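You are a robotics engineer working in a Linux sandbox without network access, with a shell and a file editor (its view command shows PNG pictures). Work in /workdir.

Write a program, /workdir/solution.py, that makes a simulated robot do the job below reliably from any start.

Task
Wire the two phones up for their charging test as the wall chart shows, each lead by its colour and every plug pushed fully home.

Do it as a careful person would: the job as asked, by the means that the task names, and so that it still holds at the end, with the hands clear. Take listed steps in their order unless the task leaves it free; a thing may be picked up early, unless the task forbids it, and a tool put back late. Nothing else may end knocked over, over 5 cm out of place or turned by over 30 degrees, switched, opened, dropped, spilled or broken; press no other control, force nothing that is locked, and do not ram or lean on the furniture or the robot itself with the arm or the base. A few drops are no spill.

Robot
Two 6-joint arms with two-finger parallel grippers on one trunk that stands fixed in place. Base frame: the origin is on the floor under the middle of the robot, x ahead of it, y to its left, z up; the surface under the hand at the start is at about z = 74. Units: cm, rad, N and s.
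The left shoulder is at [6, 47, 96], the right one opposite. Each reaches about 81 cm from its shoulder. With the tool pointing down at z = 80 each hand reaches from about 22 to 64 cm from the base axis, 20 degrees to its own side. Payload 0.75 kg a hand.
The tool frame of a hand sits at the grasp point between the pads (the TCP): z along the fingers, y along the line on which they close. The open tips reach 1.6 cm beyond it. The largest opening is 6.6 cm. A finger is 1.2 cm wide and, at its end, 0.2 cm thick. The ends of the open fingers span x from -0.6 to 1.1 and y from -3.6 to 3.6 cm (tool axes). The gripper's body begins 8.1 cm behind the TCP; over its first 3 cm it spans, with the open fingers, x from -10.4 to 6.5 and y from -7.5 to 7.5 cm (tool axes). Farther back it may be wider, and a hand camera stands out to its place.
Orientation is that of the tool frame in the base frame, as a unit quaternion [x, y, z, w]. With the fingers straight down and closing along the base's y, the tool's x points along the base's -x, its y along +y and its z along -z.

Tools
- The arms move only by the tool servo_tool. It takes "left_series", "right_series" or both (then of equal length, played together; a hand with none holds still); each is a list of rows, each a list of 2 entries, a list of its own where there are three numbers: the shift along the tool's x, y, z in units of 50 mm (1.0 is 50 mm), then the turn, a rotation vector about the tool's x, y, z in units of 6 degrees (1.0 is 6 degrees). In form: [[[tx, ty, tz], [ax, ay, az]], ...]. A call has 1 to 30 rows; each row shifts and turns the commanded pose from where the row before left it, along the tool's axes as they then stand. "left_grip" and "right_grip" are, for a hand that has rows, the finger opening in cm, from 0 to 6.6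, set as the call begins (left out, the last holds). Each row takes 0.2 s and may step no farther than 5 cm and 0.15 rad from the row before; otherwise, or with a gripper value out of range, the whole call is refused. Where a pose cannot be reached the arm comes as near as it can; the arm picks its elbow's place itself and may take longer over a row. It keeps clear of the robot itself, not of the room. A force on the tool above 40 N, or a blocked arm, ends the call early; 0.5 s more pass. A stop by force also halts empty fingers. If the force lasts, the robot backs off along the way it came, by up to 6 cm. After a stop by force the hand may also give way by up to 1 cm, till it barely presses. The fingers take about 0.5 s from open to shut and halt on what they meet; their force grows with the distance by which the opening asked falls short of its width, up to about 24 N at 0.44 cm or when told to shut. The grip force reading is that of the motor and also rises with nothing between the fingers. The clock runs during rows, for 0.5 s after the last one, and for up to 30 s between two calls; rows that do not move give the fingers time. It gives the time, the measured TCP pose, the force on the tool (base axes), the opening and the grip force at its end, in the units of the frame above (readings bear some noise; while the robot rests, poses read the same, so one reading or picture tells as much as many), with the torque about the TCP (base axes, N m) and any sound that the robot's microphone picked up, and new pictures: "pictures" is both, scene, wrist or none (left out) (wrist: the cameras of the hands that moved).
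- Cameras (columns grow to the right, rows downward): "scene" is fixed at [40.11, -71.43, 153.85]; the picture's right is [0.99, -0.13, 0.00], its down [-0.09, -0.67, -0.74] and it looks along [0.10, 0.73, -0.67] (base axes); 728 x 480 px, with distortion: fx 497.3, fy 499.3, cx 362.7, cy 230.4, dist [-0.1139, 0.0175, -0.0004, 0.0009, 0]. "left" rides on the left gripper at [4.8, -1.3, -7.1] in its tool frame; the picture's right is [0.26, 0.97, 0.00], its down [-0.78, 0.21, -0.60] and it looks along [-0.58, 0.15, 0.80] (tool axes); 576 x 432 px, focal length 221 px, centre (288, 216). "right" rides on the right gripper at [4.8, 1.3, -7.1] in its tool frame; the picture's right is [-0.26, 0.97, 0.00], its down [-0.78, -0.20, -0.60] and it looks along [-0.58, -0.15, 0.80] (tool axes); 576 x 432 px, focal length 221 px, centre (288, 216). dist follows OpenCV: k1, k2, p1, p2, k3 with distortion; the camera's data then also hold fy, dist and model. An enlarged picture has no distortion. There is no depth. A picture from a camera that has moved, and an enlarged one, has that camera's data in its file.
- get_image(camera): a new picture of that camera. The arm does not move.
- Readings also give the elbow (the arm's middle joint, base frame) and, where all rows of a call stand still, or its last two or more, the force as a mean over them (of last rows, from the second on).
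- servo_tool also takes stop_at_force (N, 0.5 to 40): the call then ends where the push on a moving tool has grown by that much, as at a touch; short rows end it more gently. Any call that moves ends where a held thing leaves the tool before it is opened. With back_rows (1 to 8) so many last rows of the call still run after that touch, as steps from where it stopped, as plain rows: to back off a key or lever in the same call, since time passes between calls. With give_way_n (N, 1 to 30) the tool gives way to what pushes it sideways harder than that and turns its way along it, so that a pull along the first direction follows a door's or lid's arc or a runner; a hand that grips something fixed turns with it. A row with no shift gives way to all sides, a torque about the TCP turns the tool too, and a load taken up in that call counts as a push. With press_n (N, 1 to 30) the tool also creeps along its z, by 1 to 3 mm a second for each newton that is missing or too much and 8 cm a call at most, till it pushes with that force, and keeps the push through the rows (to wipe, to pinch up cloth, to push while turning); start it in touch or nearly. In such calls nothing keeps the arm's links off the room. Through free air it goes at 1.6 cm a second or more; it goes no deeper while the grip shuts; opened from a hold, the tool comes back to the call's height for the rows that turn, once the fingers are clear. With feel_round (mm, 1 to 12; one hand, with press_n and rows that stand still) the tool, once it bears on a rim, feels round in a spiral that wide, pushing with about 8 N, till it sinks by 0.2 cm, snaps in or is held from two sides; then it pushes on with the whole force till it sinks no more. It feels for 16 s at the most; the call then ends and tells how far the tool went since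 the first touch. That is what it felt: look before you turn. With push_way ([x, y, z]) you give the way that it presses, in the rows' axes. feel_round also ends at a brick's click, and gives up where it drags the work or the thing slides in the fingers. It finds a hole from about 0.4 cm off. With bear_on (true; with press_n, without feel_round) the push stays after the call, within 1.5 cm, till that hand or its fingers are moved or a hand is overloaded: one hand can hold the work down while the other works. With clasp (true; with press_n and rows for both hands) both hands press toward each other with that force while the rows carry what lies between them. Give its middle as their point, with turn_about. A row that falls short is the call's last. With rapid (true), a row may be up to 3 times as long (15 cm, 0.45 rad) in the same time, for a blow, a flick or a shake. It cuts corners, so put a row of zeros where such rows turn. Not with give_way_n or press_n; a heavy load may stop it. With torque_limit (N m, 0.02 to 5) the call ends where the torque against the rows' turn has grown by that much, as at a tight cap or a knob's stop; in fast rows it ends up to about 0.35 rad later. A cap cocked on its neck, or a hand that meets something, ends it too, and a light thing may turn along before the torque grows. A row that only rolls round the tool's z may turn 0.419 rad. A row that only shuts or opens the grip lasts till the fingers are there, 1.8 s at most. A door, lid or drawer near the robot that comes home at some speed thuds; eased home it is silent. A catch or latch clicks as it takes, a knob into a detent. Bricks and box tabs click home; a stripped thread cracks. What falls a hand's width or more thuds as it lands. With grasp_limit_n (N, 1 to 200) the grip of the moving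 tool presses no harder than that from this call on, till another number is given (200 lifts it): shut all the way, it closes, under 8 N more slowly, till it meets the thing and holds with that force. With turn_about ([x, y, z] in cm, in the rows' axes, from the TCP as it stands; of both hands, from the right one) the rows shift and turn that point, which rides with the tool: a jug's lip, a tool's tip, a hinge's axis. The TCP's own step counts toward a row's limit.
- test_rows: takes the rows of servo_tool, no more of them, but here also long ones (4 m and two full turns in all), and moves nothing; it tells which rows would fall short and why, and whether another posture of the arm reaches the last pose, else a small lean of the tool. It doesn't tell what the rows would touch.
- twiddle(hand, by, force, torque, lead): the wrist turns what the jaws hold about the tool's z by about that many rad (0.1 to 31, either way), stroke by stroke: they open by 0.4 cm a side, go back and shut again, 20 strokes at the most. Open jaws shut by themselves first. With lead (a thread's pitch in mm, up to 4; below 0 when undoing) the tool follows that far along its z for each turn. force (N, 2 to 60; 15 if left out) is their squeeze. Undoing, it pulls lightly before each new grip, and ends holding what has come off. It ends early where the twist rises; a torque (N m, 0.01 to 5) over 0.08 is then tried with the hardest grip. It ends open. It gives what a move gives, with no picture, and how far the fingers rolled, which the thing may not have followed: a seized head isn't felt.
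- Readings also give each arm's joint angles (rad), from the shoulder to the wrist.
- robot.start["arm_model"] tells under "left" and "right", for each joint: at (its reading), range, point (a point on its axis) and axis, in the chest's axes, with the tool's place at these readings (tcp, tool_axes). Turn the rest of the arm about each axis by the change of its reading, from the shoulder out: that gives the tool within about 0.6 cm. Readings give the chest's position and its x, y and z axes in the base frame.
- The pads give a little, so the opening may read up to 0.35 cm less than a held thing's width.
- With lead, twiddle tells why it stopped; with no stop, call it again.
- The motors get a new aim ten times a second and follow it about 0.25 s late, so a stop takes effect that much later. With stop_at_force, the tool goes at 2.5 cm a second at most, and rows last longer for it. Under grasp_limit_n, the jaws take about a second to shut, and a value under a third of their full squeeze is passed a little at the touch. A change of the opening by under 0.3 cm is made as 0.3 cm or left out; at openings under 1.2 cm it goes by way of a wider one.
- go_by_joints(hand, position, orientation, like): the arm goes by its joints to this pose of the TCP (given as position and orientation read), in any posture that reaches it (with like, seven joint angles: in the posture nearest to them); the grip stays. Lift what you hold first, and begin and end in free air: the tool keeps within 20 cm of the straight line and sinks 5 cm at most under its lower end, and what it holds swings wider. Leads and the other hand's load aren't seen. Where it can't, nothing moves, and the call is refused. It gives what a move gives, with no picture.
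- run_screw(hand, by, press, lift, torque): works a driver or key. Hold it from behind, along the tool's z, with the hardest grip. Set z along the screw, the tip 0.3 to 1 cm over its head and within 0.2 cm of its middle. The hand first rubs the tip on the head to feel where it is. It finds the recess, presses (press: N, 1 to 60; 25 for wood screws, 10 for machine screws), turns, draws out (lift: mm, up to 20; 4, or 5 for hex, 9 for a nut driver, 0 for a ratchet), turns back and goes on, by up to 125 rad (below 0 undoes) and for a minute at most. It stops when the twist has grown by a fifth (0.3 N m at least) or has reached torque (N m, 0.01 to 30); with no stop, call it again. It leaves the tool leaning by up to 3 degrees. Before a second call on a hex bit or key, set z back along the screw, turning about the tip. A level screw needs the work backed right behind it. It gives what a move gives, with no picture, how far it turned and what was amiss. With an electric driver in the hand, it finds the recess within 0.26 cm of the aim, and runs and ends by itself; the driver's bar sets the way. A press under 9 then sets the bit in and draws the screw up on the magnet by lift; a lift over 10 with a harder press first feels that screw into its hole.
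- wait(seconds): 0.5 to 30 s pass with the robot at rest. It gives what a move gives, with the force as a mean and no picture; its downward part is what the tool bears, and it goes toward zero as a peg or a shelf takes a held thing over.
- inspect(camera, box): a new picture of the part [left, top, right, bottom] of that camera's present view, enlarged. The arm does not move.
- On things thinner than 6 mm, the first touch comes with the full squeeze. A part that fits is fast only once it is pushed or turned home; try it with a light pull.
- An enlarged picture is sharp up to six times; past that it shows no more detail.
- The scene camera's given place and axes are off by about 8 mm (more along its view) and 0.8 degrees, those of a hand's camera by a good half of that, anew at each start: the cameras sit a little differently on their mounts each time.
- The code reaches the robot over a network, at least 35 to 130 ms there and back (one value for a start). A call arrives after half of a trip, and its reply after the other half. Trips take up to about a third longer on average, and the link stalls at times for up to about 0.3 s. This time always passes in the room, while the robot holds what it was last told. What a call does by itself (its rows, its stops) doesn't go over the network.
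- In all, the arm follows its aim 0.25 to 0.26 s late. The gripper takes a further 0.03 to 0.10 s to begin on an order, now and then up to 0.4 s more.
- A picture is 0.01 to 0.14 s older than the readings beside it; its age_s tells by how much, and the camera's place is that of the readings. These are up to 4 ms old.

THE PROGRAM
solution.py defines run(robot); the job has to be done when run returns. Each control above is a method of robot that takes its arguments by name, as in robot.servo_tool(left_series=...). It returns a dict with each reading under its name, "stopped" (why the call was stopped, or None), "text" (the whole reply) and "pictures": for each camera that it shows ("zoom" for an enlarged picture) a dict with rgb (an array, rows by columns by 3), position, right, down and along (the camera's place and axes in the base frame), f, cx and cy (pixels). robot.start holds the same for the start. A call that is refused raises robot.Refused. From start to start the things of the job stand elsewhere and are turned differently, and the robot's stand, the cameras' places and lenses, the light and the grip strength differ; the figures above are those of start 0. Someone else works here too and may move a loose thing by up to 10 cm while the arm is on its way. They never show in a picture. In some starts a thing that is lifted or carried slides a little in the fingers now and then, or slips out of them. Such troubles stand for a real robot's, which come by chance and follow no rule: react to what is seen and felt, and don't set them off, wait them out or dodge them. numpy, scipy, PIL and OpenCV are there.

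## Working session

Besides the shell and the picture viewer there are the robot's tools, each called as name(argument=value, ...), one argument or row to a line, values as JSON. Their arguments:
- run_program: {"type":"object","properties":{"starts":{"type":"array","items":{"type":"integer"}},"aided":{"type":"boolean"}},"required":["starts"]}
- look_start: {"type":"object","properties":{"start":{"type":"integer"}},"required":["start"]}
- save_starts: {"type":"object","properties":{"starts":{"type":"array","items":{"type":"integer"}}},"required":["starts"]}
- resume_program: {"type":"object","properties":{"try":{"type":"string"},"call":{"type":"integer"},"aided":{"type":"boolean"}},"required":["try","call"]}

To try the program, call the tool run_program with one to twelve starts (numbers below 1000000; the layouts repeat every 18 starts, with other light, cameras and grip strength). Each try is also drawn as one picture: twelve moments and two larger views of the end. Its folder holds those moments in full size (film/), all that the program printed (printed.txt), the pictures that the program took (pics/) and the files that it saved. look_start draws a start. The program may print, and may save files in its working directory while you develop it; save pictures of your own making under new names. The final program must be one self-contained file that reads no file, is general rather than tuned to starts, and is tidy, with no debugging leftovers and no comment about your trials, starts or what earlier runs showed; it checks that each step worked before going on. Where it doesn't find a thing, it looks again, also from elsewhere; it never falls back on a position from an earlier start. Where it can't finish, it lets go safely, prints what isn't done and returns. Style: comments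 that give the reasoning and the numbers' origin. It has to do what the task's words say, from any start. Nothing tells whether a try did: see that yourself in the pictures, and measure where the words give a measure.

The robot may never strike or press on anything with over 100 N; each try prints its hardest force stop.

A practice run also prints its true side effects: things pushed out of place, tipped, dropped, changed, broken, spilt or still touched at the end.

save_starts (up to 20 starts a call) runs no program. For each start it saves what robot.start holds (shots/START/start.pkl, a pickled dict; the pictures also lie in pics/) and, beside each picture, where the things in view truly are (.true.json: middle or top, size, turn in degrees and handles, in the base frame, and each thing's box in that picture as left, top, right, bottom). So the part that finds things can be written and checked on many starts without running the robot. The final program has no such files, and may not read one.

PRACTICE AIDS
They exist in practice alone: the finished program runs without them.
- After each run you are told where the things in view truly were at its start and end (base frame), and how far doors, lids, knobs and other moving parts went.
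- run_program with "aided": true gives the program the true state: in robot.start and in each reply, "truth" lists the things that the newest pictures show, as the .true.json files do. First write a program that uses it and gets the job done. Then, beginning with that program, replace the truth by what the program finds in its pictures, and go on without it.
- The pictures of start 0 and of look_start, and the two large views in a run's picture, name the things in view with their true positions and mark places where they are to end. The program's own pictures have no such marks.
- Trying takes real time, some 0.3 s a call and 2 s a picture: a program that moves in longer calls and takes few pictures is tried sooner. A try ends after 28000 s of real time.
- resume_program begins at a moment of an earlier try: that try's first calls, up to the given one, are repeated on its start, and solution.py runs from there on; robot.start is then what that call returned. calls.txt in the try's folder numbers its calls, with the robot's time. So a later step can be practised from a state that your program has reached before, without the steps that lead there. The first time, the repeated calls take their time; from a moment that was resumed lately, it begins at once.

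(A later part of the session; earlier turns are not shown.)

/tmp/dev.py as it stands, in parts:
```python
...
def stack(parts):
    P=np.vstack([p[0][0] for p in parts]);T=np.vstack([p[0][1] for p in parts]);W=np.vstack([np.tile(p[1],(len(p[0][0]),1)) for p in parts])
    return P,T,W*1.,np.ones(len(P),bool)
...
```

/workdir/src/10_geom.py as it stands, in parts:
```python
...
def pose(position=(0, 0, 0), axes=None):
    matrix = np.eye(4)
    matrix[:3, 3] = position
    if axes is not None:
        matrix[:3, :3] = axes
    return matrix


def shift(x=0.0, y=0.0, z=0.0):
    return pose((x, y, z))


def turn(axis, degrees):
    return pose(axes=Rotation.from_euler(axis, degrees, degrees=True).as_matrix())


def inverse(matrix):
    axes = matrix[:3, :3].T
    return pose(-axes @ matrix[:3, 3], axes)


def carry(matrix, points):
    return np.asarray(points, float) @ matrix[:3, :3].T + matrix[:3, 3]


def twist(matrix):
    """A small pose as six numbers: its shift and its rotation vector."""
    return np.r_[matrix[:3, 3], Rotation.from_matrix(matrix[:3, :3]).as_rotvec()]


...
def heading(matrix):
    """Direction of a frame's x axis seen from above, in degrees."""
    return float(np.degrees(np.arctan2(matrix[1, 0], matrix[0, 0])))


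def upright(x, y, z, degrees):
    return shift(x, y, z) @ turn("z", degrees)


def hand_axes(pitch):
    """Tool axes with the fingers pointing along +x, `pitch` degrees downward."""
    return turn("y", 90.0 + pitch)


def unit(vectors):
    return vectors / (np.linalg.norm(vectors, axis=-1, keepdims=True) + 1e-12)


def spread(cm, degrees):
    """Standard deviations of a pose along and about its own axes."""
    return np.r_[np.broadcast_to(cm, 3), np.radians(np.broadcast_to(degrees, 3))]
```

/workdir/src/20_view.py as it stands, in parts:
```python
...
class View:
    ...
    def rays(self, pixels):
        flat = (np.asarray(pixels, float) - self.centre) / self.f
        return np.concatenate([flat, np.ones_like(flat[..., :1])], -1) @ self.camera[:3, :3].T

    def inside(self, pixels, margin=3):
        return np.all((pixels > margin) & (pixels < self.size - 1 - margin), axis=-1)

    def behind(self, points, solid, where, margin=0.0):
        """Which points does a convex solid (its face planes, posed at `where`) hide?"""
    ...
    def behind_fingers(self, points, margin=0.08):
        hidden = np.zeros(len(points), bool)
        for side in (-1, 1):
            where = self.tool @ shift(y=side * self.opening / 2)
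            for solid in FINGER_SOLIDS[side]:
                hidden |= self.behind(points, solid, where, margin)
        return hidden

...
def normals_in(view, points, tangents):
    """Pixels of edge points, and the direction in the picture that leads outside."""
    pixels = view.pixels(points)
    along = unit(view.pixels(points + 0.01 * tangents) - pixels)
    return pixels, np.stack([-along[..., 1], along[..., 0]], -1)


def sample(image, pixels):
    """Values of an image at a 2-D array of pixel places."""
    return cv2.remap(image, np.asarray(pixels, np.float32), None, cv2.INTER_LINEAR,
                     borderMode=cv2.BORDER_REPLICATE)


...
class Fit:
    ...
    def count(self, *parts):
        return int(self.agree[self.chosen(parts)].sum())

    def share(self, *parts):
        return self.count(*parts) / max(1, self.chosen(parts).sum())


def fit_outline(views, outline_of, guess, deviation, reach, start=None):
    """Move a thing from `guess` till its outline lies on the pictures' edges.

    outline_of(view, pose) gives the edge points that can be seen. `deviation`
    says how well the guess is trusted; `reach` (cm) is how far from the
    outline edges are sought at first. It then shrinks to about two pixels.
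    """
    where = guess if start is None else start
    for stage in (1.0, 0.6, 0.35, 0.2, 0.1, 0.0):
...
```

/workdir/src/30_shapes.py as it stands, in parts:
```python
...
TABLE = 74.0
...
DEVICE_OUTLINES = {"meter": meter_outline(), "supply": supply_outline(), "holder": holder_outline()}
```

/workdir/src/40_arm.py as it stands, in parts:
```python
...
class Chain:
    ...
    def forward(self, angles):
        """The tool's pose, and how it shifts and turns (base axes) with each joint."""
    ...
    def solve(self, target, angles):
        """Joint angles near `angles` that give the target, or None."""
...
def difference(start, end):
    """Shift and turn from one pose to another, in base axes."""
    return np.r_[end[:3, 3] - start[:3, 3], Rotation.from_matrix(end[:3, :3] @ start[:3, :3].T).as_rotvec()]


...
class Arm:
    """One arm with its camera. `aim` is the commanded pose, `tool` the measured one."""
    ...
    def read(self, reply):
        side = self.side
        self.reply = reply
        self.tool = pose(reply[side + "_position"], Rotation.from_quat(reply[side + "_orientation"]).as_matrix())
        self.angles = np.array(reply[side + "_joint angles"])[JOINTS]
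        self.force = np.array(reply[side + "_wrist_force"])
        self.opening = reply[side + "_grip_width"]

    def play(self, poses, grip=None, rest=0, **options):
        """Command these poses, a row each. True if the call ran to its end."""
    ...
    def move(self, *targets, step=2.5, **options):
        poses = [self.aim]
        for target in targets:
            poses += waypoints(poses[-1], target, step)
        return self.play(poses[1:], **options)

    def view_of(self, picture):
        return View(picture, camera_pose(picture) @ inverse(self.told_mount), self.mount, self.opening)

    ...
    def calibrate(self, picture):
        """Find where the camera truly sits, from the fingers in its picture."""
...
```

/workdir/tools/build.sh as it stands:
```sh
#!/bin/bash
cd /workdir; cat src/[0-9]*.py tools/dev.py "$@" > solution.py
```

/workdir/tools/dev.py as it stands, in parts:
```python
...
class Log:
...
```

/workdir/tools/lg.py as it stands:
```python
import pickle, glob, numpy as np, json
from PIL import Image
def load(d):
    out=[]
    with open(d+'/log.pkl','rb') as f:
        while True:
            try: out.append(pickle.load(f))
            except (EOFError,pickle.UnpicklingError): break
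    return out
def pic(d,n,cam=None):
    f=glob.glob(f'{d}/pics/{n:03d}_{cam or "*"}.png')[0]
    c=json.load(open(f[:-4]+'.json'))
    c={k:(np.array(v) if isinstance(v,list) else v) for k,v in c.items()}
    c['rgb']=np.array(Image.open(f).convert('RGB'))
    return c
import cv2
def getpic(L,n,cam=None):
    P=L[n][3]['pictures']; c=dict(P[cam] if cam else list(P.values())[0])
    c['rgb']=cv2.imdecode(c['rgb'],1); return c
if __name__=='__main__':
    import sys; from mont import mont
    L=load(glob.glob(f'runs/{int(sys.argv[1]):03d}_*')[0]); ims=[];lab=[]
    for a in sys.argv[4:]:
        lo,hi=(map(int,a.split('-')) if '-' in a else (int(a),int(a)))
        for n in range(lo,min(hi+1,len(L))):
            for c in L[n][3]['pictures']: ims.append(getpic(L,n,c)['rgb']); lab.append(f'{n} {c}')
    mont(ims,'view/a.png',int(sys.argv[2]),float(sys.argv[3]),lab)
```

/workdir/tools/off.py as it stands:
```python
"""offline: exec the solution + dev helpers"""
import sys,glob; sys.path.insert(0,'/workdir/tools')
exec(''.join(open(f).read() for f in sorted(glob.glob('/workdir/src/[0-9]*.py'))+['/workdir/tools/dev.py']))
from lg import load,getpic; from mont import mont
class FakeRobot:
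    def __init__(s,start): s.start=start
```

View /workdir/view/a.png

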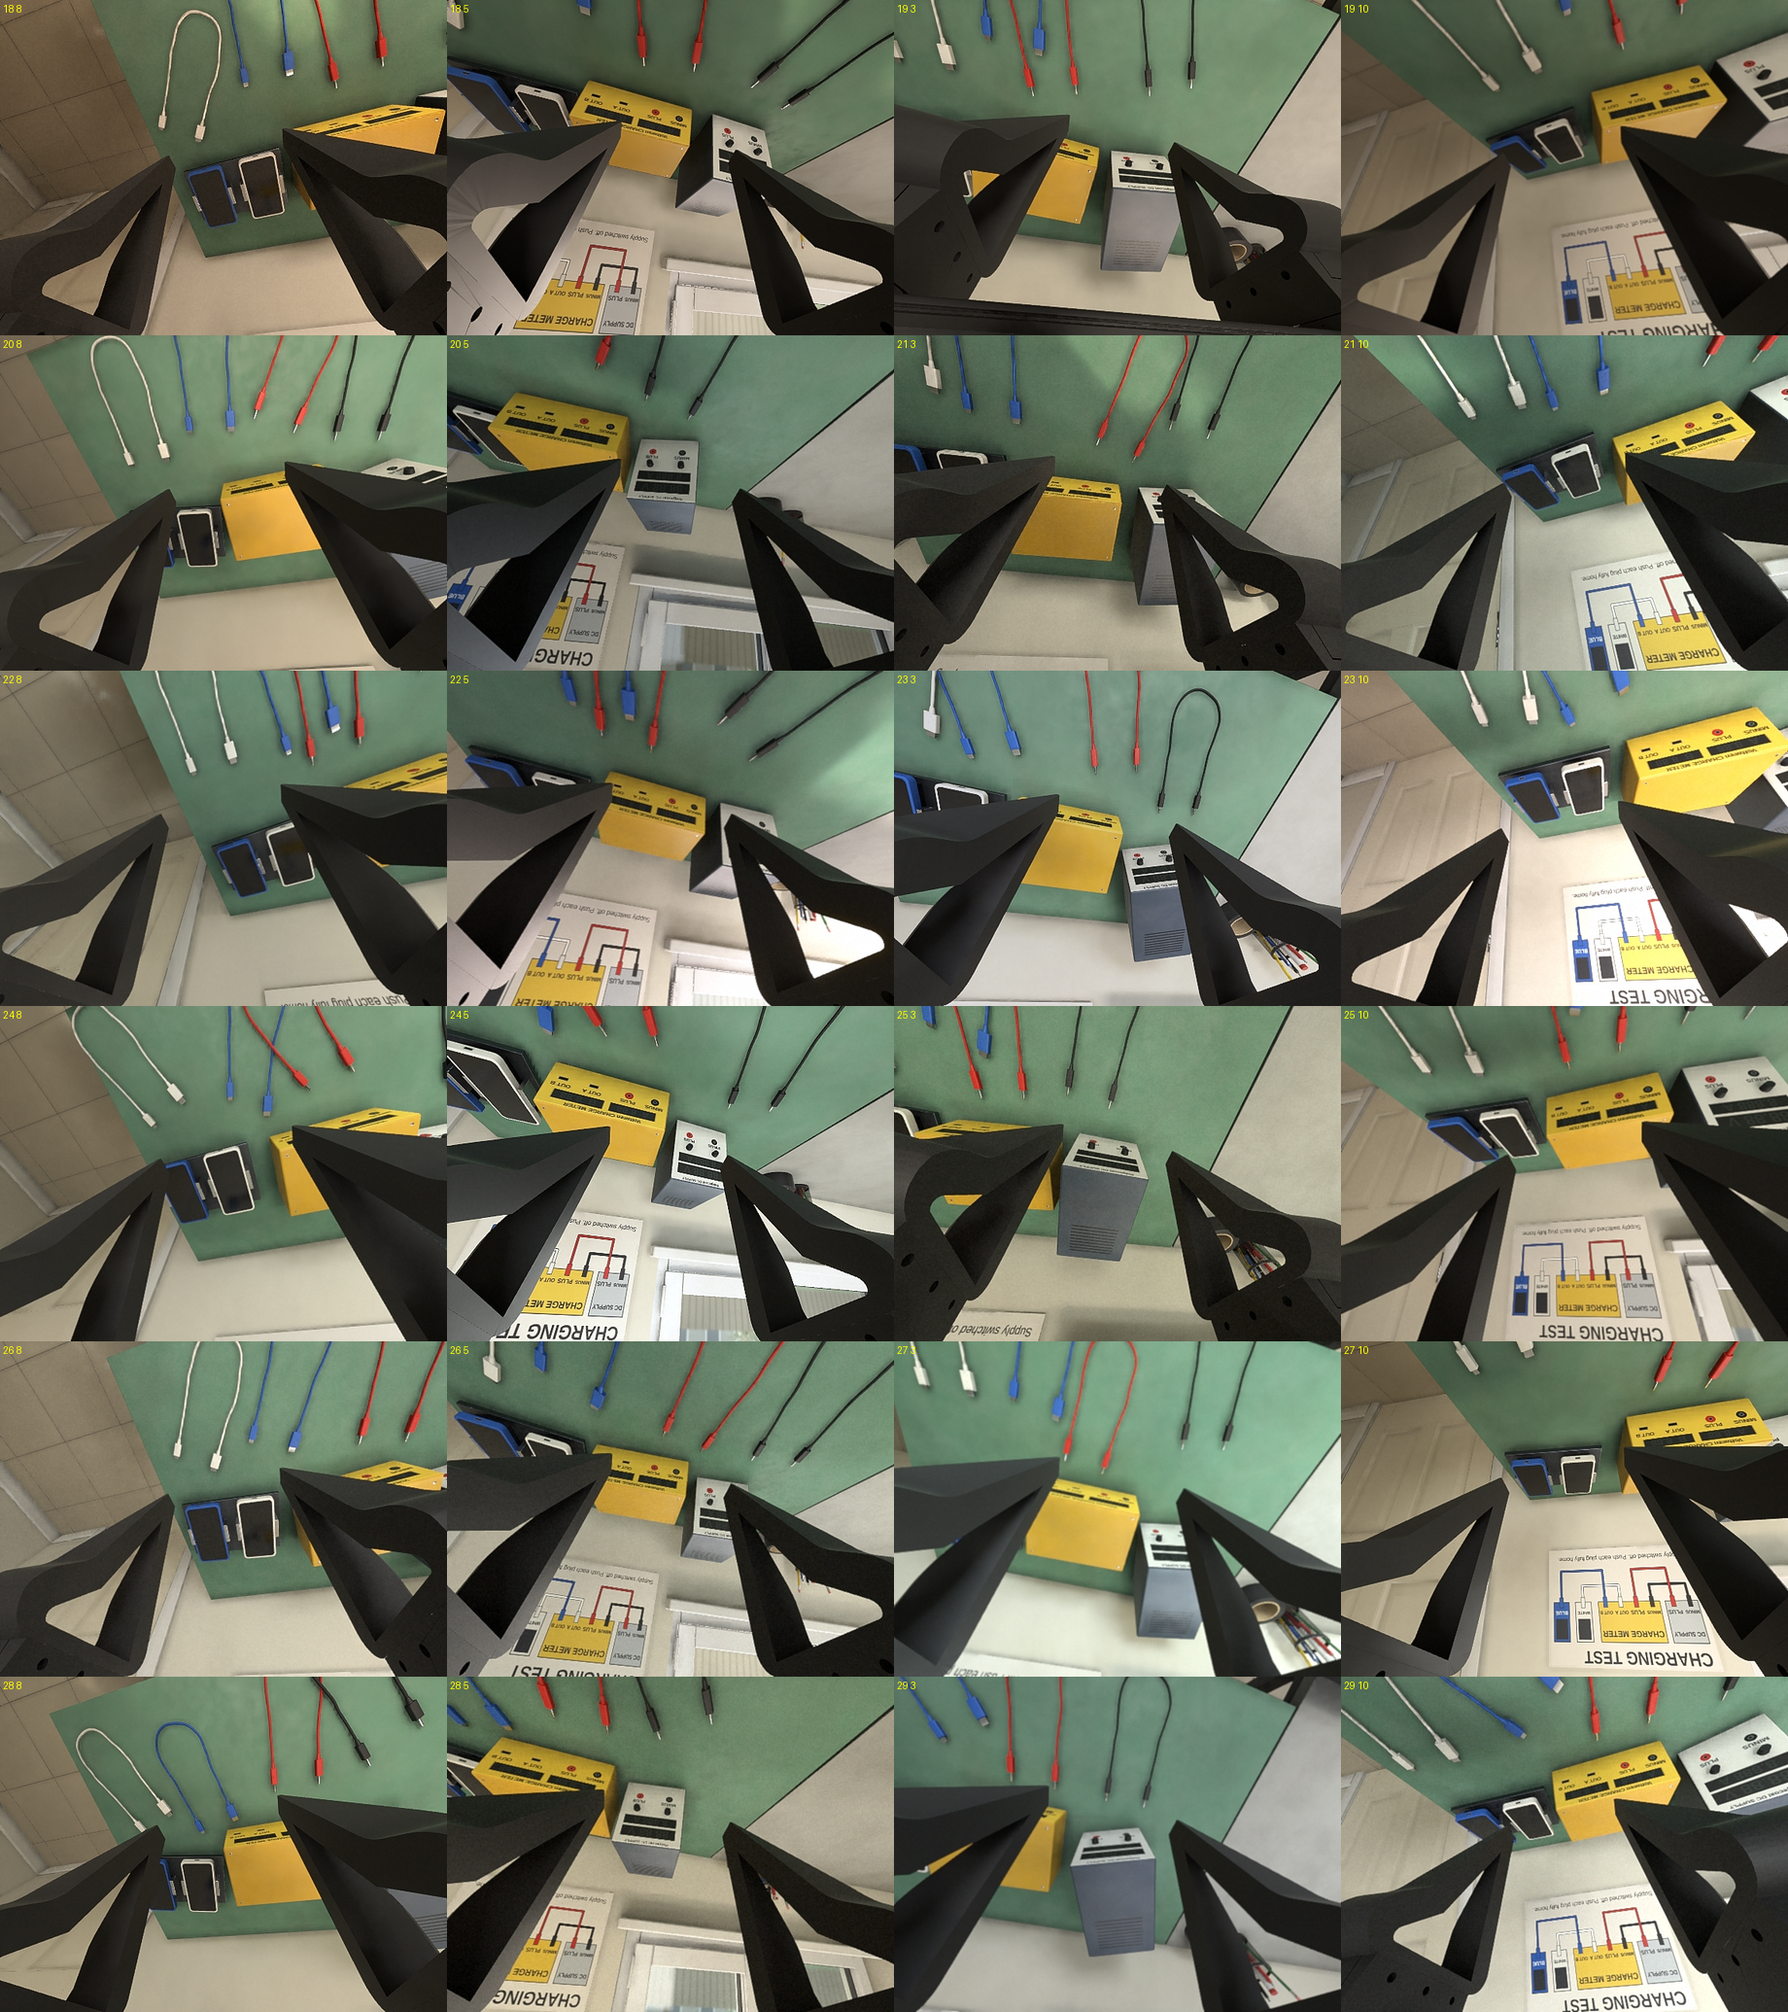

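```bash
cd /workdir && cat > src/35_finding.py <<'E'

# ---------------------------------------------------------------------------
# Finding things roughly, by their colours.
# ---------------------------------------------------------------------------


def ramp(values, zero, one):
    return np.clip((values - zero) / (one - zero), 0, 1).astype(np.float32)


def colour_maps(view):
    """How surely each pixel has each colour, from 0 to 1.

    Colours are taken relative to the green mat, which cancels the camera's
    cast and exposure. Against it, greys have about 0.35 more in log(r / g).
    """
    logs = np.log(cv2.GaussianBlur(view.rgb, (0, 0), 0.6) + 4.0)
    redness, blueness, light = logs[..., 0] - logs[..., 1], logs[..., 2] - logs[..., 1], logs[..., 1]
    mat = (redness < -0.12) & (blueness < 0.0) & (light > np.log(45))
    if mat.sum() > 200:
        redness, blueness, light = (plane - np.median(plane[mat]) for plane in (redness, blueness, light))
    red = ramp(redness, 0.6, 1.0) * ramp(blueness, -0.5, -0.2)
    blue = ramp(blueness - 0.5 * redness, 0.25, 0.6) * ramp(light, -1.3, -0.9)
    yellow = ramp(blueness, -0.3, -0.6) * ramp(redness, 0.15, 0.35)
    plain = (1 - red) * (1 - blue) * (1 - yellow)
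    grey = plain * ramp(redness, 0.08, 0.24)
    return {"red": red, "blue": blue, "yellow": yellow, "mat": plain - grey,
            "white": grey * ramp(light, -0.25, 0.05), "black": grey * ramp(light, -0.2, -0.55)}


def open_view(view):
    """1 where the picture is not taken up by the fingers, else 0."""
    columns, rows = np.meshgrid(*(np.arange(1.5, size, 4) for size in view.size))
    points = view.eye + 40.0 * unit(view.rays(np.c_[columns.ravel(), rows.ravel()]))
    free = ~view.behind_fingers(points, 0.1).reshape(rows.shape)
    return cv2.resize(free.astype(np.float32), tuple(int(size) for size in view.size))


def spots(xs, ys, zs):
    return np.stack(np.meshgrid(xs, ys, zs), -1).reshape(-1, 3).astype(float)


# Places on and before each device, with the colour that shows there.
DEVICE_COLOURS = {
    "meter": [("yellow", spots(0, np.linspace(-9, 9, 8), (1.3, 2.5))),
              ("yellow", spots((0.5, 6, 12), (-9, 0, 9), 9.6)),
              ("black", spots(0, (-7, -4.3, -1.5, 1.5, 4.3, 7), 7.34)),
              ("mat", spots((-2.5, -1), np.linspace(-11, 11, 8), 0))],
    "supply": [("white", spots(0, (-5.2, 0, 5.2), (1.4, 2.6, 4.5, 7.3))),
               ("black", spots(0, (-4.2, -1.4, 1.4, 4.2), (9.8, 12.3))),
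               ("red", spots(0, (-3.5, -2.5), (3.7, 4.3))),
               ("mat", spots((-2.5, -1), np.linspace(-7, 7, 6), 0))],
    "holder": [("white", spots(0, (2.5, 3.5, 4.5, 6.5, 7.5, 8.5), (3.8, 4.4))),
               ("blue", spots(0, (-2.5, -3.5, -4.5, -6.5, -7.5, -8.5), (3.8, 4.4))),
               ("black", spots((2.5, 5), (-7.5, -5.5, -3.5, 3.5, 5.5, 7.5), 4.7)),
               ("mat", spots((-2.5, -1), np.linspace(-10, 10, 6), 0))],
}


def rough_device(view, name):
    """The device's likeliest place on the bench, trying all to a centimetre and 5 degrees."""
    colours, free = colour_maps(view), open_view(view)
    places = spots(np.arange(36, 72.0), np.arange(-52, 52.0), TABLE)[:, None]
    best, found = -1.0, None
    for degrees in range(-40, 41, 5):
        score = 0.0
        for colour, points in DEVICE_COLOURS[name]:
            pixels = view.pixels(places + carry(turn("z", degrees), points))
            # A hidden spot speaks neither for nor against.
            seen = sample(free, pixels) * view.inside(pixels, 0)
            score = score + np.mean(seen * sample(colours[colour], pixels) + 0.25 * (1 - seen), axis=1)
        if score.max() > best:
            best, found = score.max(), upright(*places[score.argmax(), 0], degrees)
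    return found


def plug_stencil(degrees, cell):
    """Weights that answer to a plug seen from above: body and cord, and nothing round its nose."""
    steps = np.arange(-24, 25) * cell
    x, y = np.meshgrid(steps, steps, indexing="ij")
    along, across, _ = np.moveaxis(carry(turn("z", -degrees), np.dstack([x, y, 0 * x])), -1, 0)
    across = np.abs(across)
    parts = ((0.75, (np.abs(along) < 1.15) & (across < 0.52)),
             (0.25, (along < -1.5) & (along > -3.2) & (across < 0.2)),
             (-0.35, (along > 2.0) & (along < 3.4) & (across < 0.9)),
             (-0.35, (np.abs(along) < 1.5) & (across > 1.4) & (across < 1.9)),
             (-0.3, (along < -2.2) & (along > -3.2) & (across > 0.7) & (across < 1.3)))
    return sum(weight * part / part.sum() for weight, part in parts).astype(np.float32)


def rough_plugs(view, colour, solids):
    """Poses (of the body's middle) where a loose plug of that colour may lie, likeliest first.

    `solids` are (face planes, pose) of known things: what shows there is no loose plug.
    """
    cell = 0.15
    points = np.stack(np.meshgrid(np.arange(16, 68, cell), np.arange(-58, 58, cell), [TABLE + 0.5],
                                  indexing="ij"), -1)[:, :, 0]
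    pixels = view.pixels(points)
    seen = sample(open_view(view), pixels) * view.inside(pixels, 0)
    plan = (sample(colour_maps(view)[colour], pixels) * seen).astype(np.float32)
    headings = np.arange(-180, 180, 10)
    answers = np.array([cv2.filter2D(plan, -1, plug_stencil(degrees, cell)) for degrees in headings])
    score = answers.max(0)
    peaks = np.argwhere((score >= cv2.dilate(score, np.ones((13, 13)))) & (score > 0.42))
    found = []
    for i, j in sorted(peaks, key=lambda peak: -score[tuple(peak)]):
        if not any(view.behind(points[i, j][None], solid, where)[0] for solid, where in solids):
            found.append(upright(*points[i, j], headings[answers[:, i, j].argmax()]))
            found[-1][3, 0] = score[i, j]
    return found

E
cat > tools/t_find.py <<'E'
exec(open('/workdir/tools/off.py').read())
import time
NAMES={'meter':('charge meter',7),'supply':('bench supply',9.3),'holder':('phone holder',7.6)}
def box_solid(lo,hi): return np.c_[np.vstack([np.eye(3),-np.eye(3)]),np.r_[-np.array(hi),lo]]
BOX={'meter':((0,-10,0),(14,10,9.6)),'supply':((0,-6.3,0),(19.6,6.3,15)),'holder':((0,-11,0),(15.2,11,4.7))}
for s in range(18,30):
    L=load(f'runs/010_start{s}'); T={}
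    for l in L:
        for t in l[3].get('truth') or []: T[(t['name'],round(t['centre'][1]/3))]=t
    T=list(T.values()); st=dict(L[0][3],pictures={h:getpic(L,0,h) for h in('left','right')})
    for h,n0,n1 in(('left',3,5),('right',8,10)):
        a=Arm(FakeRobot(st),h); a.calibrate(st['pictures'][h]); v=a.view_of(getpic(L,n1)); out=f'{s} {h:5}'; sol=[]
        for d in (('supply','meter') if h=='left' else ('meter','holder')):
            t0=time.time(); r=rough_device(v,d); t=[t for t in T if t['name']==NAMES[d][0]][0]; tp=upright(*t['centre'][:2],74,t['yaw']+90)@shift(-NAMES[d][1])
            e=twist(inverse(tp)@r); out+=f' {d} {e[0]:.1f},{e[1]:.1f},{np.degrees(e[5]):.0f}'; sol.append((box_solid(*BOX[d]),r))
        v=a.view_of(getpic(L,n0))
        for c in (('black','red') if h=='left' else ('blue','white')):
            out+=f' | {c}'
            for p in rough_plugs(v,c,sol)[:4]:
                t=min([t for t in T if t['name'].startswith(c) and 'plug' in t['name']],key=lambda t:np.linalg.norm(t['centre']-p[:3,3])); d=np.linalg.norm(t['centre']-p[:3,3])
                out+=f' [{p[3,0]:.2f} {d:.1f} {heading(p)-t["yaw"]-90:.0f}]' if d<4.5 else f' X{p[3,0]:.2f}@{p[0,3]:.0f},{p[1,3]:.0f}'
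        print(out)
E
time python3 tools/t_find.py
```

```text
18 left  supply 2.8,1.4,-8 meter 2.0,-0.5,0 | black [0.75 1.7 5] [0.70 2.1 5] X0.59@20,48 X0.57@21,43 | red [0.97 1.7 -1] [0.96 1.6 -1] X0.46@31,12 X0.45@33,4
18 right meter 1.0,1.5,5 holder 2.3,-0.3,4 | blue [0.98 1.3 0] [0.98 1.1 0] X0.97@57,-27 X0.50@30,-12 | white [0.99 1.8 1] [0.96 1.6 1] X0.73@51,22 X0.52@29,-21
19 left  supply -0.8,0.3,-7 meter -0.8,0.7,4 | black X0.76@19,48 [0.71 0.7 6] [0.69 0.6 -4] | red [0.98 0.3 3] [0.95 0.5 3] X0.48@35,-3 X0.45@32,5
19 right meter -0.6,-1.3,4 holder 1.3,-0.5,0 | blue [0.98 1.3 -2] [0.95 1.2 -2] X0.51@32,-7 | white [0.99 0.9 2] [0.97 0.8 2] X0.83@52,21 X0.61@60,-34
20 left  supply -1.4,1.5,27 meter 1.0,2.5,5 | black [0.65 0.9 3] [0.53 0.9 3] | red [0.99 1.0 1] [0.97 0.8 1] X0.46@32,4
20 right meter 2.0,0.5,0 holder 2.1,1.2,-2 | blue [0.98 1.3 -1] [0.95 1.5 -1] X0.46@28,-21 [0.46 3.2 179] | white [0.95 1.3 -8] [0.93 1.1 -8] X0.83@59,20 X0.73@56,12
21 left  supply -2.6,-0.2,-2 meter -0.5,0.1,13 | black X0.87@55,-12 X0.75@55,-14 X0.72@57,-23 X0.68@56,-18 | red [0.96 0.8 5] [0.94 0.2 5] X0.43@29,16 X0.42@28,24
21 right meter 1.5,-0.0,3 holder 4.0,-0.9,6 | blue [0.97 3.0 0] [0.96 2.6 0] X0.95@54,-26 X0.93@54,-21 | white [0.99 3.0 -4] [0.98 2.8 -4] X0.94@54,22 X0.93@53,-10
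22 left  supply 6.5,0.0,-2 meter 4.0,-2.1,-9 | black X0.79@23,45 X0.77@21,47 [0.69 3.0 2] [0.65 2.9 2] | red [0.96 2.7 -4] [0.91 2.3 -4]
22 right meter -1.9,-0.7,1 holder 1.0,-0.2,5 | blue [0.99 1.7 10] [0.96 1.0 0] X0.58@35,2 X0.50@32,-7 | white [0.99 0.4 1] [0.96 0.5 1] X0.69@21,-47 X0.64@68,-40
23 left  supply -0.7,-1.8,-8 meter 0.0,-1.5,0 | black X0.91@58,-24 X0.88@21,48 X0.87@56,-23 X0.84@21,42 | red [0.86 1.5 5] [0.85 1.5 5]
23 right meter -1.0,0.5,0 holder -1.5,1.1,1 | blue [0.99 1.8 1] [0.97 1.6 3] X0.52@33,-2 X0.50@31,-12 | white [0.63 1.3 2] [0.59 1.3 2] X0.48@67,-40
24 left  supply -0.8,-0.6,-12 meter -1.0,-0.5,0 | black X0.99@56,-23 X0.87@54,-23 X0.78@53,-19 X0.76@56,-20 | red [0.96 1.3 -4] [0.95 1.2 2] X0.56@36,-7 X0.44@34,1
24 right meter 0.0,0.5,5 holder 1.9,0.0,5 | blue [0.99 0.6 5] [0.94 0.3 5] X0.92@52,-29 X0.81@52,-31 | white [0.97 1.0 -2] [0.95 1.0 -2] X0.77@57,24 X0.62@24,-38
25 left  supply -2.3,2.1,2 meter 0.9,-0.2,12 | black X0.69@54,-18 [0.68 0.9 8] X0.68@54,-19 [0.63 1.7 8] | red [0.98 1.2 4] [0.96 0.7 10] X0.49@37,-10 [0.46 3.4 -176]
25 right meter -0.9,3.9,-8 holder -3.0,2.0,-8 | blue [0.99 1.9 -4] [0.93 2.0 2] X0.52@34,-4 X0.51@31,-12 | white [0.98 1.3 -8] [0.94 2.0 -8] X0.76@54,17 X0.69@54,22
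26 left  supply 3.8,1.8,-8 meter 2.1,1.3,0 | black X0.90@23,51 X0.82@20,47 X0.75@25,39 X0.74@25,41 | red [0.92 2.5 0] [0.91 2.6 0] X0.42@30,18 X0.42@30,15
26 right meter -0.1,-0.5,-5 holder -1.2,-0.6,0 | blue [0.97 0.5 -6] [0.94 0.7 4] X0.49@32,-6 X0.48@34,2 | white [0.99 0.3 1] [0.96 0.5 1] X0.77@56,-58 X0.67@58,24
27 left  supply 4.0,2.5,-11 meter 2.7,1.0,-1 | black X0.97@53,-23 X0.78@50,-22 [0.65 2.9 -2] [0.63 2.5 -2] | red [0.90 2.4 -4] [0.89 2.2 -4]
27 right meter -0.3,0.0,-6 holder -3.9,0.6,-11 | blue [0.99 3.5 -2] [0.98 2.9 -2] X0.55@33,-2 | white [0.90 2.6 -8] [0.88 2.3 -8] X0.79@68,-3 X0.59@68,-41
28 left  supply -0.3,0.6,6 meter 1.4,-1.0,0 | black X0.91@25,29 X0.85@24,34 [0.66 0.2 -1] [0.61 0.1 5] | red [0.99 0.7 1] [0.96 0.5 -2] X0.49@37,-8 [0.48 4.2 -179]
28 right meter 0.4,2.0,-5 holder -2.9,2.4,-6 | blue [0.98 1.4 -4] [0.97 1.1 -4] X0.50@33,-22 X0.49@33,-25 | white [0.97 1.8 -3] [0.85 1.8 -3] X0.52@24,-35 X0.45@35,-34
29 left  supply 1.4,-2.4,0 meter 1.3,-2.9,2 | black X0.94@23,37 X0.81@19,47 X0.77@22,41 X0.75@22,43 | red [0.96 1.3 -5] [0.94 1.4 -5]
29 right meter 0.4,-1.9,-3 holder -0.8,-1.4,-6 | blue [0.98 1.0 -7] [0.94 1.1 3] X0.52@28,-25 X0.51@30,-13 | white [0.99 1.4 0] [0.97 1.8 0] X0.68@55,22 X0.68@21,-48
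real	0m40.948s
user	0m49.760s
sys	0m1.845s
```

```bash
cd /workdir && cat > tools/t_col.py <<'E'
exec(open('/workdir/tools/off.py').read())
for s in range(18,30):
    L=load(f'runs/010_start{s}'); st=dict(L[0][3],pictures={h:getpic(L,0,h) for h in('left','right')}); out=f'{s}'
    for h,n0,c in(('left',3,'black'),('right',8,'white')):
        a=Arm(FakeRobot(st),h); a.calibrate(st['pictures'][h]); v=a.view_of(getpic(L,n0))
        T=[t for t in L[n0][3]['truth'] if t['name'].startswith(c) and 'plug' in t['name']]
        logs=np.log(cv2.GaussianBlur(v.rgb,(0,0),.6)+4); F=np.dstack([logs[...,0]-logs[...,1],logs[...,2]-logs[...,1],logs[...,1]])
        mat=(F[...,0]<-.12)&(F[...,1]<0)&(F[...,2]>np.log(45)); m=np.median(F[mat],0)
        out+=f'  mat {m} sd{F[mat].std(0)[:1]}'
        for p in rough_plugs(v,c,[]):
            if min(np.linalg.norm(t['centre']-p[:3,3]) for t in T)<3.6:
                px=v.pixels(p[:3,3]).round().astype(int); out+=f' {c[0]}{F[px[1],px[0]]-m}'; break
    print(out)
E
python3 tools/t_col.py
```

```text
18  mat [-0.18 -0.26  4.71] sd[0.02] b[ 0.27  0.16 -0.78]  mat [-0.14 -0.3   4.7 ] sd[0.01] w[0.27 0.14 0.56]
19  mat [-0.19 -0.25  4.91] sd[0.02] b[ 0.27  0.16 -0.62]  mat [-0.18 -0.26  4.76] sd[0.02] w[0.25 0.14 0.61]
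20  mat [-0.23 -0.19  4.87] sd[0.02] b[ 0.28  0.17 -0.89]  mat [-0.18 -0.25  4.97] sd[0.02] w[0.26 0.12 0.45]
21  mat [-0.22 -0.24  4.77] sd[0.02] b[ 0.25  0.17 -0.6 ]  mat [-0.27 -0.19  4.85] sd[0.03] w[0.26 0.14 0.53]
22  mat [-0.21 -0.17  4.8 ] sd[0.02] b[ 0.25  0.14 -0.65]  mat [-0.25 -0.19  4.84] sd[0.02] w[0.25 0.14 0.59]
23  mat [-0.22 -0.14  5.02] sd[0.02] b[ 0.24  0.13 -0.68]  mat [-0.17 -0.18  5.11] sd[0.02] w[0.17 0.16 0.45]
24  mat [-0.24 -0.19  5.01] sd[0.02] b[ 0.24  0.15 -0.71]  mat [-0.23 -0.23  4.91] sd[0.02] w[0.26 0.14 0.49]
25  mat [-0.23 -0.24  4.99] sd[0.02] b[ 0.24  0.15 -0.7 ]  mat [-0.21 -0.22  4.97] sd[0.02] w[0.26 0.14 0.5 ]
26  mat [-0.24 -0.22  4.9 ] sd[0.02] b[ 0.25  0.18 -0.55]  mat [-0.23 -0.21  4.94] sd[0.02] w[0.26 0.12 0.54]
27  mat [-0.28 -0.2   5.12] sd[0.03] b[ 0.28  0.15 -0.62]  mat [-0.2  -0.27  4.95] sd[0.02] w[0.26 0.13 0.52]
28  mat [-0.21 -0.26  4.85] sd[0.02] b[ 0.26  0.18 -0.71]  mat [-0.22 -0.24  4.93] sd[0.02] w[0.27 0.13 0.38]
29  mat [-0.26 -0.15  4.9 ] sd[0.02] b[ 0.24  0.14 -0.6 ]  mat [-0.25 -0.19  4.97] sd[0.03] w[0.26 0.13 0.52]
```

```bash
cd /workdir && python3 - <<'E'
s=open('src/35_finding.py').read()
a=s.index('    Colours are taken relative'); b=s.index('def open_view')
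s=s[:a]+'''    Colours are taken relative to the green mat, which cancels the camera's
    cast and exposure. In logs of r / g and b / g, greys lie 0.25 and 0.15
    above the mat; white is 0.5 lighter than it and black 0.6 darker.
    """
    logs = np.log(cv2.GaussianBlur(view.rgb, (0, 0), 0.6) + 4.0)
    redness, blueness, light = logs[..., 0] - logs[..., 1], logs[..., 2] - logs[..., 1], logs[..., 1]
    mat = (redness < -0.03) & (blueness < 0.0) & (redness + blueness < -0.25) & (light > np.log(40))
    if mat.sum() > 200:
        redness, blueness, light = (plane - np.median(plane[mat]) for plane in (redness, blueness, light))
        # Sunlight falls on parts of the mat, so lightness is taken against the mat close by.
        light = light - cv2.blur(light * mat, (41, 41)) / (cv2.blur(mat.astype(np.float32), (41, 41)) + 0.2)
    red = ramp(redness, 0.55, 0.9) * ramp(blueness, -0.5, -0.2)
    blue = ramp(blueness - 0.5 * redness, 0.25, 0.6) * ramp(light, -1.3, -0.9)
    yellow = ramp(blueness, -0.3, -0.6) * ramp(redness, 0.15, 0.3)
    plain = (1 - red) * (1 - blue) * (1 - yellow)
    grey = plain * ramp(redness + blueness, 0.12, 0.26)
    return {"red": red, "blue": blue, "yellow": yellow, "mat": plain - grey,
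            "white": grey * ramp(light, -0.2, 0.05), "black": grey * ramp(light, -0.1, -0.35)}


'''+s[b:]
s=s.replace('''    plan = (sample(colour_maps(view)[colour], pixels) * seen).astype(np.float32)
''','''    colours = colour_maps(view)
    plan, mat = ((sample(colours[name], pixels) * seen).astype(np.float32) for name in (colour, "mat"))
''')
s=s.replace('''    score = answers.max(0)
''','''    score = answers.max(0) * ramp(cv2.blur(mat, (35, 35)), 0.15, 0.45)
''')
open('src/35_finding.py','w').write(s)
s=open('src/20_view.py').read()
s=s.replace('''def fit_outline(views''','''def slide_outline(view, outline_of, guess, reach, step, depths=(0,), turns=(0,)):
    """The pose near `guess` whose outline best meets the picture's edges, by trying all.

    It is shifted across the line of sight by up to `reach` in steps of `step`,
    along it by each of `depths` (all cm), and turned about its z by `turns` (degrees).
    """
    outline = outline_of(view, guess)
    outline = outline[view.inside(view.pixels(carry(guess, outline.points)), -60)]
    if len(outline.points) < 5:
        return guess
    outline = outline[::1 + len(outline.points) // 100]
    sight = carry(guess, outline.points).mean(0) - view.eye
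    right = unit(np.cross(sight, (0.01, 0, 1)))
    steps = np.arange(-round(reach / step), round(reach / step) + 1) * step
    shifts = spots(steps, steps, depths) @ np.array([right, np.cross(unit(sight), right), unit(sight)])
    width = max(1.5, step * view.f / np.linalg.norm(sight))
    image = cv2.GaussianBlur(view.rgb, (0, 0), width / 2)
    best, found = -np.inf, guess
    for degrees in turns:
        where = guess @ turn("z", degrees)
        points = carry(where, outline.points)
        normals = normals_in(view, points, outline.tangents @ where[:3, :3].T)[1]
        pixels = view.pixels(points + shifts[:, None])
        inner, outer = sample(image, pixels - width * normals), sample(image, pixels + width * normals)
        contrast = np.sum((inner - outer) * outline.weights, 2) / (np.maximum(inner, outer).max(2) + 15)
        score = np.sum(np.clip(contrast, -0.25, 0.25) * view.inside(pixels), axis=1)
        if score.max() > best:
            best, found = score.max(), pose(shifts[score.argmax()]) @ where
    return found


def fit_outline(views''')
open('src/20_view.py','w').write(s)
s=open('src/35_finding.py').read()
sp='''def spots(xs, ys, zs):
    return np.stack(np.meshgrid(xs, ys, zs), -1).reshape(-1, 3).astype(float)


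'''
s=s.replace(sp,''); open('src/35_finding.py','w').write(s)
s=open('src/10_geom.py').read()
s=s.replace('def spread(',sp.replace('    return np.stack','    """All points with one of these x, one of these y and one of these z."""\n    return np.stack')+'def spread('); open('src/10_geom.py','w').write(s)
s=open('tools/t_find.py').read()
s=s.replace("e=twist(inverse(tp)@r);","""fn=lambda view,where:DEVICE_OUTLINES[d][~view.behind_fingers(carry(where,DEVICE_OUTLINES[d].points),.12)]
            g=slide_outline(v,fn,r,2.1,.3,(-3,-1.5,0,1.5,3),range(-24,25,6) if d=='supply' else range(-12,13,4)); f=fit_outline([v],fn,g,spread(1.5,(4,4,5)),.5); r=f.pose; out+=f' ({f.share():.2f} {f.count()} {time.time()-t0:.1f}s z{r[2,3]-74:.1f})'
            e=twist(inverse(tp)@r);""").replace("[:4]","[:3]")
open('tools/t_find.py','w').write(s)
E
time python3 tools/t_find.py
```

```text
18 left  (0.88 113 0.3s z1.2) supply 1.3,0.0,-0 (0.93 186 0.3s z0.6) meter 1.6,-0.1,-1 | black [0.83 1.8 5] [0.77 2.1 5] X0.72@56,-18 | red [0.98 1.7 -1] [0.97 1.6 -1] X0.49@31,12
18 right (0.97 199 0.3s z-0.0) meter 0.8,0.4,2 (0.91 166 0.4s z0.8) holder 1.2,0.2,2 | blue [0.98 1.3 0] [0.98 1.1 0] X0.50@30,-12 | white [1.00 1.8 1] [1.00 1.6 1] X0.74@51,21
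19 left  (0.88 123 0.3s z-0.4) supply -0.8,0.6,1 (0.93 183 0.4s z-0.5) meter 0.1,0.4,2 | black [0.76 0.7 6] [0.74 0.5 -4] X0.63@64,20 | red [0.99 0.3 3] [0.96 0.5 3] X0.52@35,-3
19 right (0.93 191 0.3s z-0.8) meter 0.4,-0.4,2 (0.81 146 0.4s z0.3) holder 0.9,-0.8,2 | blue [0.98 1.3 -2] [0.95 1.2 -2] X0.51@32,-7 | white [1.00 0.8 2] [1.00 0.8 2] X0.81@52,19
20 left  (0.91 172 0.4s z-0.7) supply 0.3,1.7,4 (0.94 193 0.3s z-0.8) meter 1.5,1.3,4 | black [0.76 0.9 3] [0.70 0.9 3] | red [0.99 1.0 1] [0.98 0.8 1] X0.49@32,4
20 right (0.93 192 0.3s z0.5) meter 1.1,1.3,1 (0.87 139 0.3s z0.4) holder 1.4,1.4,1 | blue [0.98 1.3 -1] [0.95 1.5 -1] X0.46@28,-21 | white [0.99 1.5 2] [0.99 1.1 -8] X0.85@56,15
21 left  (0.91 162 0.4s z-1.1) supply -1.8,0.0,4 (0.93 191 0.3s z-0.6) meter -0.0,-0.1,3 | black [0.72 1.5 1] [0.72 1.0 1] X0.62@53,-6 | red [0.98 0.7 5] [0.96 0.2 5] X0.47@29,16
21 right (0.94 177 0.4s z-0.2) meter 1.9,-0.3,2 (0.89 166 0.4s z1.4) holder 2.2,-0.7,2 | blue [0.97 3.0 0] [0.96 2.6 0] X0.82@54,-27 | white [1.00 3.1 -4] [0.99 2.8 -4] X0.86@53,20
22 left  (0.91 60 0.3s z3.2) supply 2.9,-1.8,-4 (0.92 177 0.4s z2.0) meter 2.3,-1.6,-5 | black [0.84 2.9 2] [0.82 3.0 2] X0.62@23,45 | red [0.98 2.7 -4] [0.95 2.3 -4]
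22 right (0.96 198 0.4s z-1.2) meter -0.6,-0.1,2 (0.82 155 0.5s z-0.3) holder 0.6,-0.3,2 | blue [0.99 1.7 0] [0.96 1.0 0] X0.58@35,2 | white [1.00 0.4 1] [0.99 0.5 1] X0.62@27,-23
23 left  (0.83 115 0.3s z-0.6) supply -0.6,-1.9,-0 (0.94 193 0.4s z-0.0) meter -0.1,-2.0,-1 | black X0.75@22,41 [0.70 1.8 0] [0.68 1.6 0] | red [0.91 1.5 5] [0.89 1.5 5] X0.45@31,9
23 right (0.97 199 0.4s z-0.4) meter -0.9,0.9,0 (0.85 159 0.4s z-0.9) holder -0.8,0.6,1 | blue [0.99 1.8 1] [0.97 1.6 3] X0.52@33,-2 | white [0.99 1.4 2] [0.99 1.3 2] X0.58@31,-9
24 left  (0.90 149 0.4s z-0.6) supply -0.8,-0.3,-1 (0.96 198 0.4s z-0.7) meter -0.4,-0.4,-1 | black X0.76@52,-18 [0.69 1.0 -4] [0.66 1.0 -4] | red [0.97 1.3 -4] [0.96 1.2 2] X0.60@36,-7
24 right (0.96 197 0.4s z-0.4) meter -0.0,0.6,3 (0.84 149 0.4s z0.1) holder 1.0,0.3,2 | blue [0.99 0.6 5] [0.94 0.3 5] X0.48@30,-12 | white [0.99 1.0 -2] [0.99 1.0 -2] X0.59@25,-30
25 left  (0.92 166 0.4s z-1.5) supply -1.9,2.4,7 (0.94 193 0.4s z-1.3) meter 1.3,2.3,7 | black X0.93@53,-18 [0.75 0.9 8] [0.71 1.5 8] | red [0.99 0.8 4] [0.97 0.7 10] X0.53@37,-10
25 right (0.92 190 0.3s z-0.6) meter -0.6,0.9,-3 (0.82 152 0.4s z-2.2) holder -1.8,0.6,-2 | blue [0.99 1.9 -4] [0.93 2.0 2] X0.81@65,-33 | white [1.00 1.3 -8] [0.98 1.8 -8] X0.77@53,13
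26 left  (0.92 96 0.3s z1.3) supply 1.7,1.1,0 (0.90 150 0.3s z0.5) meter 2.1,0.9,1 | black [0.79 2.8 1] [0.78 3.3 1] X0.66@25,38 | red [0.96 2.5 0] [0.95 2.6 0] X0.46@30,18
26 right (0.94 190 0.4s z-0.6) meter 0.1,-0.3,-1 (0.85 153 0.4s z-0.9) holder -0.4,-0.6,-1 | blue [0.97 0.5 -6] [0.94 0.7 4] X0.49@32,-6 | white [1.00 0.3 1] [0.99 0.5 1] X0.60@29,-18
27 left  (0.89 47 0.3s z1.6) supply 1.7,1.1,1 (0.92 190 0.4s z0.4) meter 1.8,1.1,-0 | black X0.75@52,-22 [0.74 2.9 -2] [0.73 2.5 -2] | red [0.94 2.4 -4] [0.93 2.2 -4] X0.42@31,9
27 right (0.96 181 0.4s z-0.2) meter -0.2,0.3,-5 (0.90 170 0.4s z-2.4) holder -2.2,-0.2,-5 | blue [0.99 3.5 -2] [0.98 2.9 -2] X0.55@33,-2 | white [1.00 2.3 -8] [0.98 2.9 2] X0.58@29,-20
28 left  (0.91 172 0.4s z0.1) supply 0.1,0.1,1 (0.92 181 0.4s z-0.2) meter 0.9,-0.4,0 | black [0.72 0.2 -1] [0.71 0.1 5] X0.71@25,29 | red [1.00 0.7 1] [0.98 0.2 -2] X0.53@37,-8
28 right (0.93 186 0.4s z-0.1) meter -0.1,1.9,-1 (0.91 139 0.4s z-1.2) holder -1.1,1.5,-1 | blue [0.98 1.4 -4] [0.97 1.1 -4] X0.50@33,-22 | white [0.99 1.8 -3] [0.94 1.8 -3] X0.60@31,-36
29 left  (0.91 153 0.4s z1.2) supply 0.4,-2.7,-3 (0.92 183 0.4s z0.9) meter 0.4,-2.5,-3 | black X0.73@23,36 [0.69 1.6 4] [0.68 1.8 4] | red [0.98 1.3 -5] [0.96 1.4 -5] X0.44@35,-3
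29 right (0.94 194 0.4s z-0.7) meter 0.6,-1.8,-3 (0.86 144 0.4s z-0.8) holder -0.4,-2.1,-3 | blue [0.98 1.0 -7] [0.94 1.1 3] X0.52@28,-25 | white [1.00 1.3 0] [1.00 1.8 0] X0.67@24,-34
real	0m45.187s
user	0m54.117s
sys	0m1.728s
```

```bash
cd /workdir
cat > exp6.py <<'E'
def run(robot):
    robot=Log(robot); rng=np.random.default_rng(0)
    arm=Arm(robot,'left'); T=shift(46,8,92)@turn('z',10)@hand_axes(58); arm.move(T,step=4)
    q0=arm.chain.solve(T,arm.angles); J=arm.chain.forward(q0)[1]; ax=turn('z',10)[:3,0]
    v=np.linalg.solve(J,np.r_[ax,0,0,0]); print('per cm',v*1e3); s=np.sign(v)
    B=np.array([.02,.045,.045,.02,.025,.025])
    for name in ('cart4','j1','j3','j8','degauss'):
        E=[];Q=[]
        for k in range(7):
            q=q0+rng.normal(0,.003,6); t=arm.chain.forward(q)[0]; F=lambda x:arm.chain.forward(x)[0]
            if name=='cart4': arm.move(pose(-2*ax)@t,t,step=.5,rest=3)
            elif name=='degauss': arm.play([F(q+s*B*.7*(-1)**(i//2)*(1-i//2/13)) for i in range(26)]+[t],rest=2)
            else:
                n=int(name[1:]); b=s*np.maximum(B,2*np.abs(v)); arm.play([F(q-b/2),F(q-b),F(q-b)]+[F(q-b*(1-(i+1)/n)) for i in range(n)],rest=3)
            d=difference(t,arm.tool); E.append(d[:3]); Q.append(np.linalg.solve(J,d)*1e3)
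        print(name,'mean',np.mean(E,0),'sd',np.std(E,0),'q mean',np.mean(Q,0).round(1),'sd',np.std(Q,0).round(1))
E
tools/build.sh exp6.py
```

```text
(no output)
```

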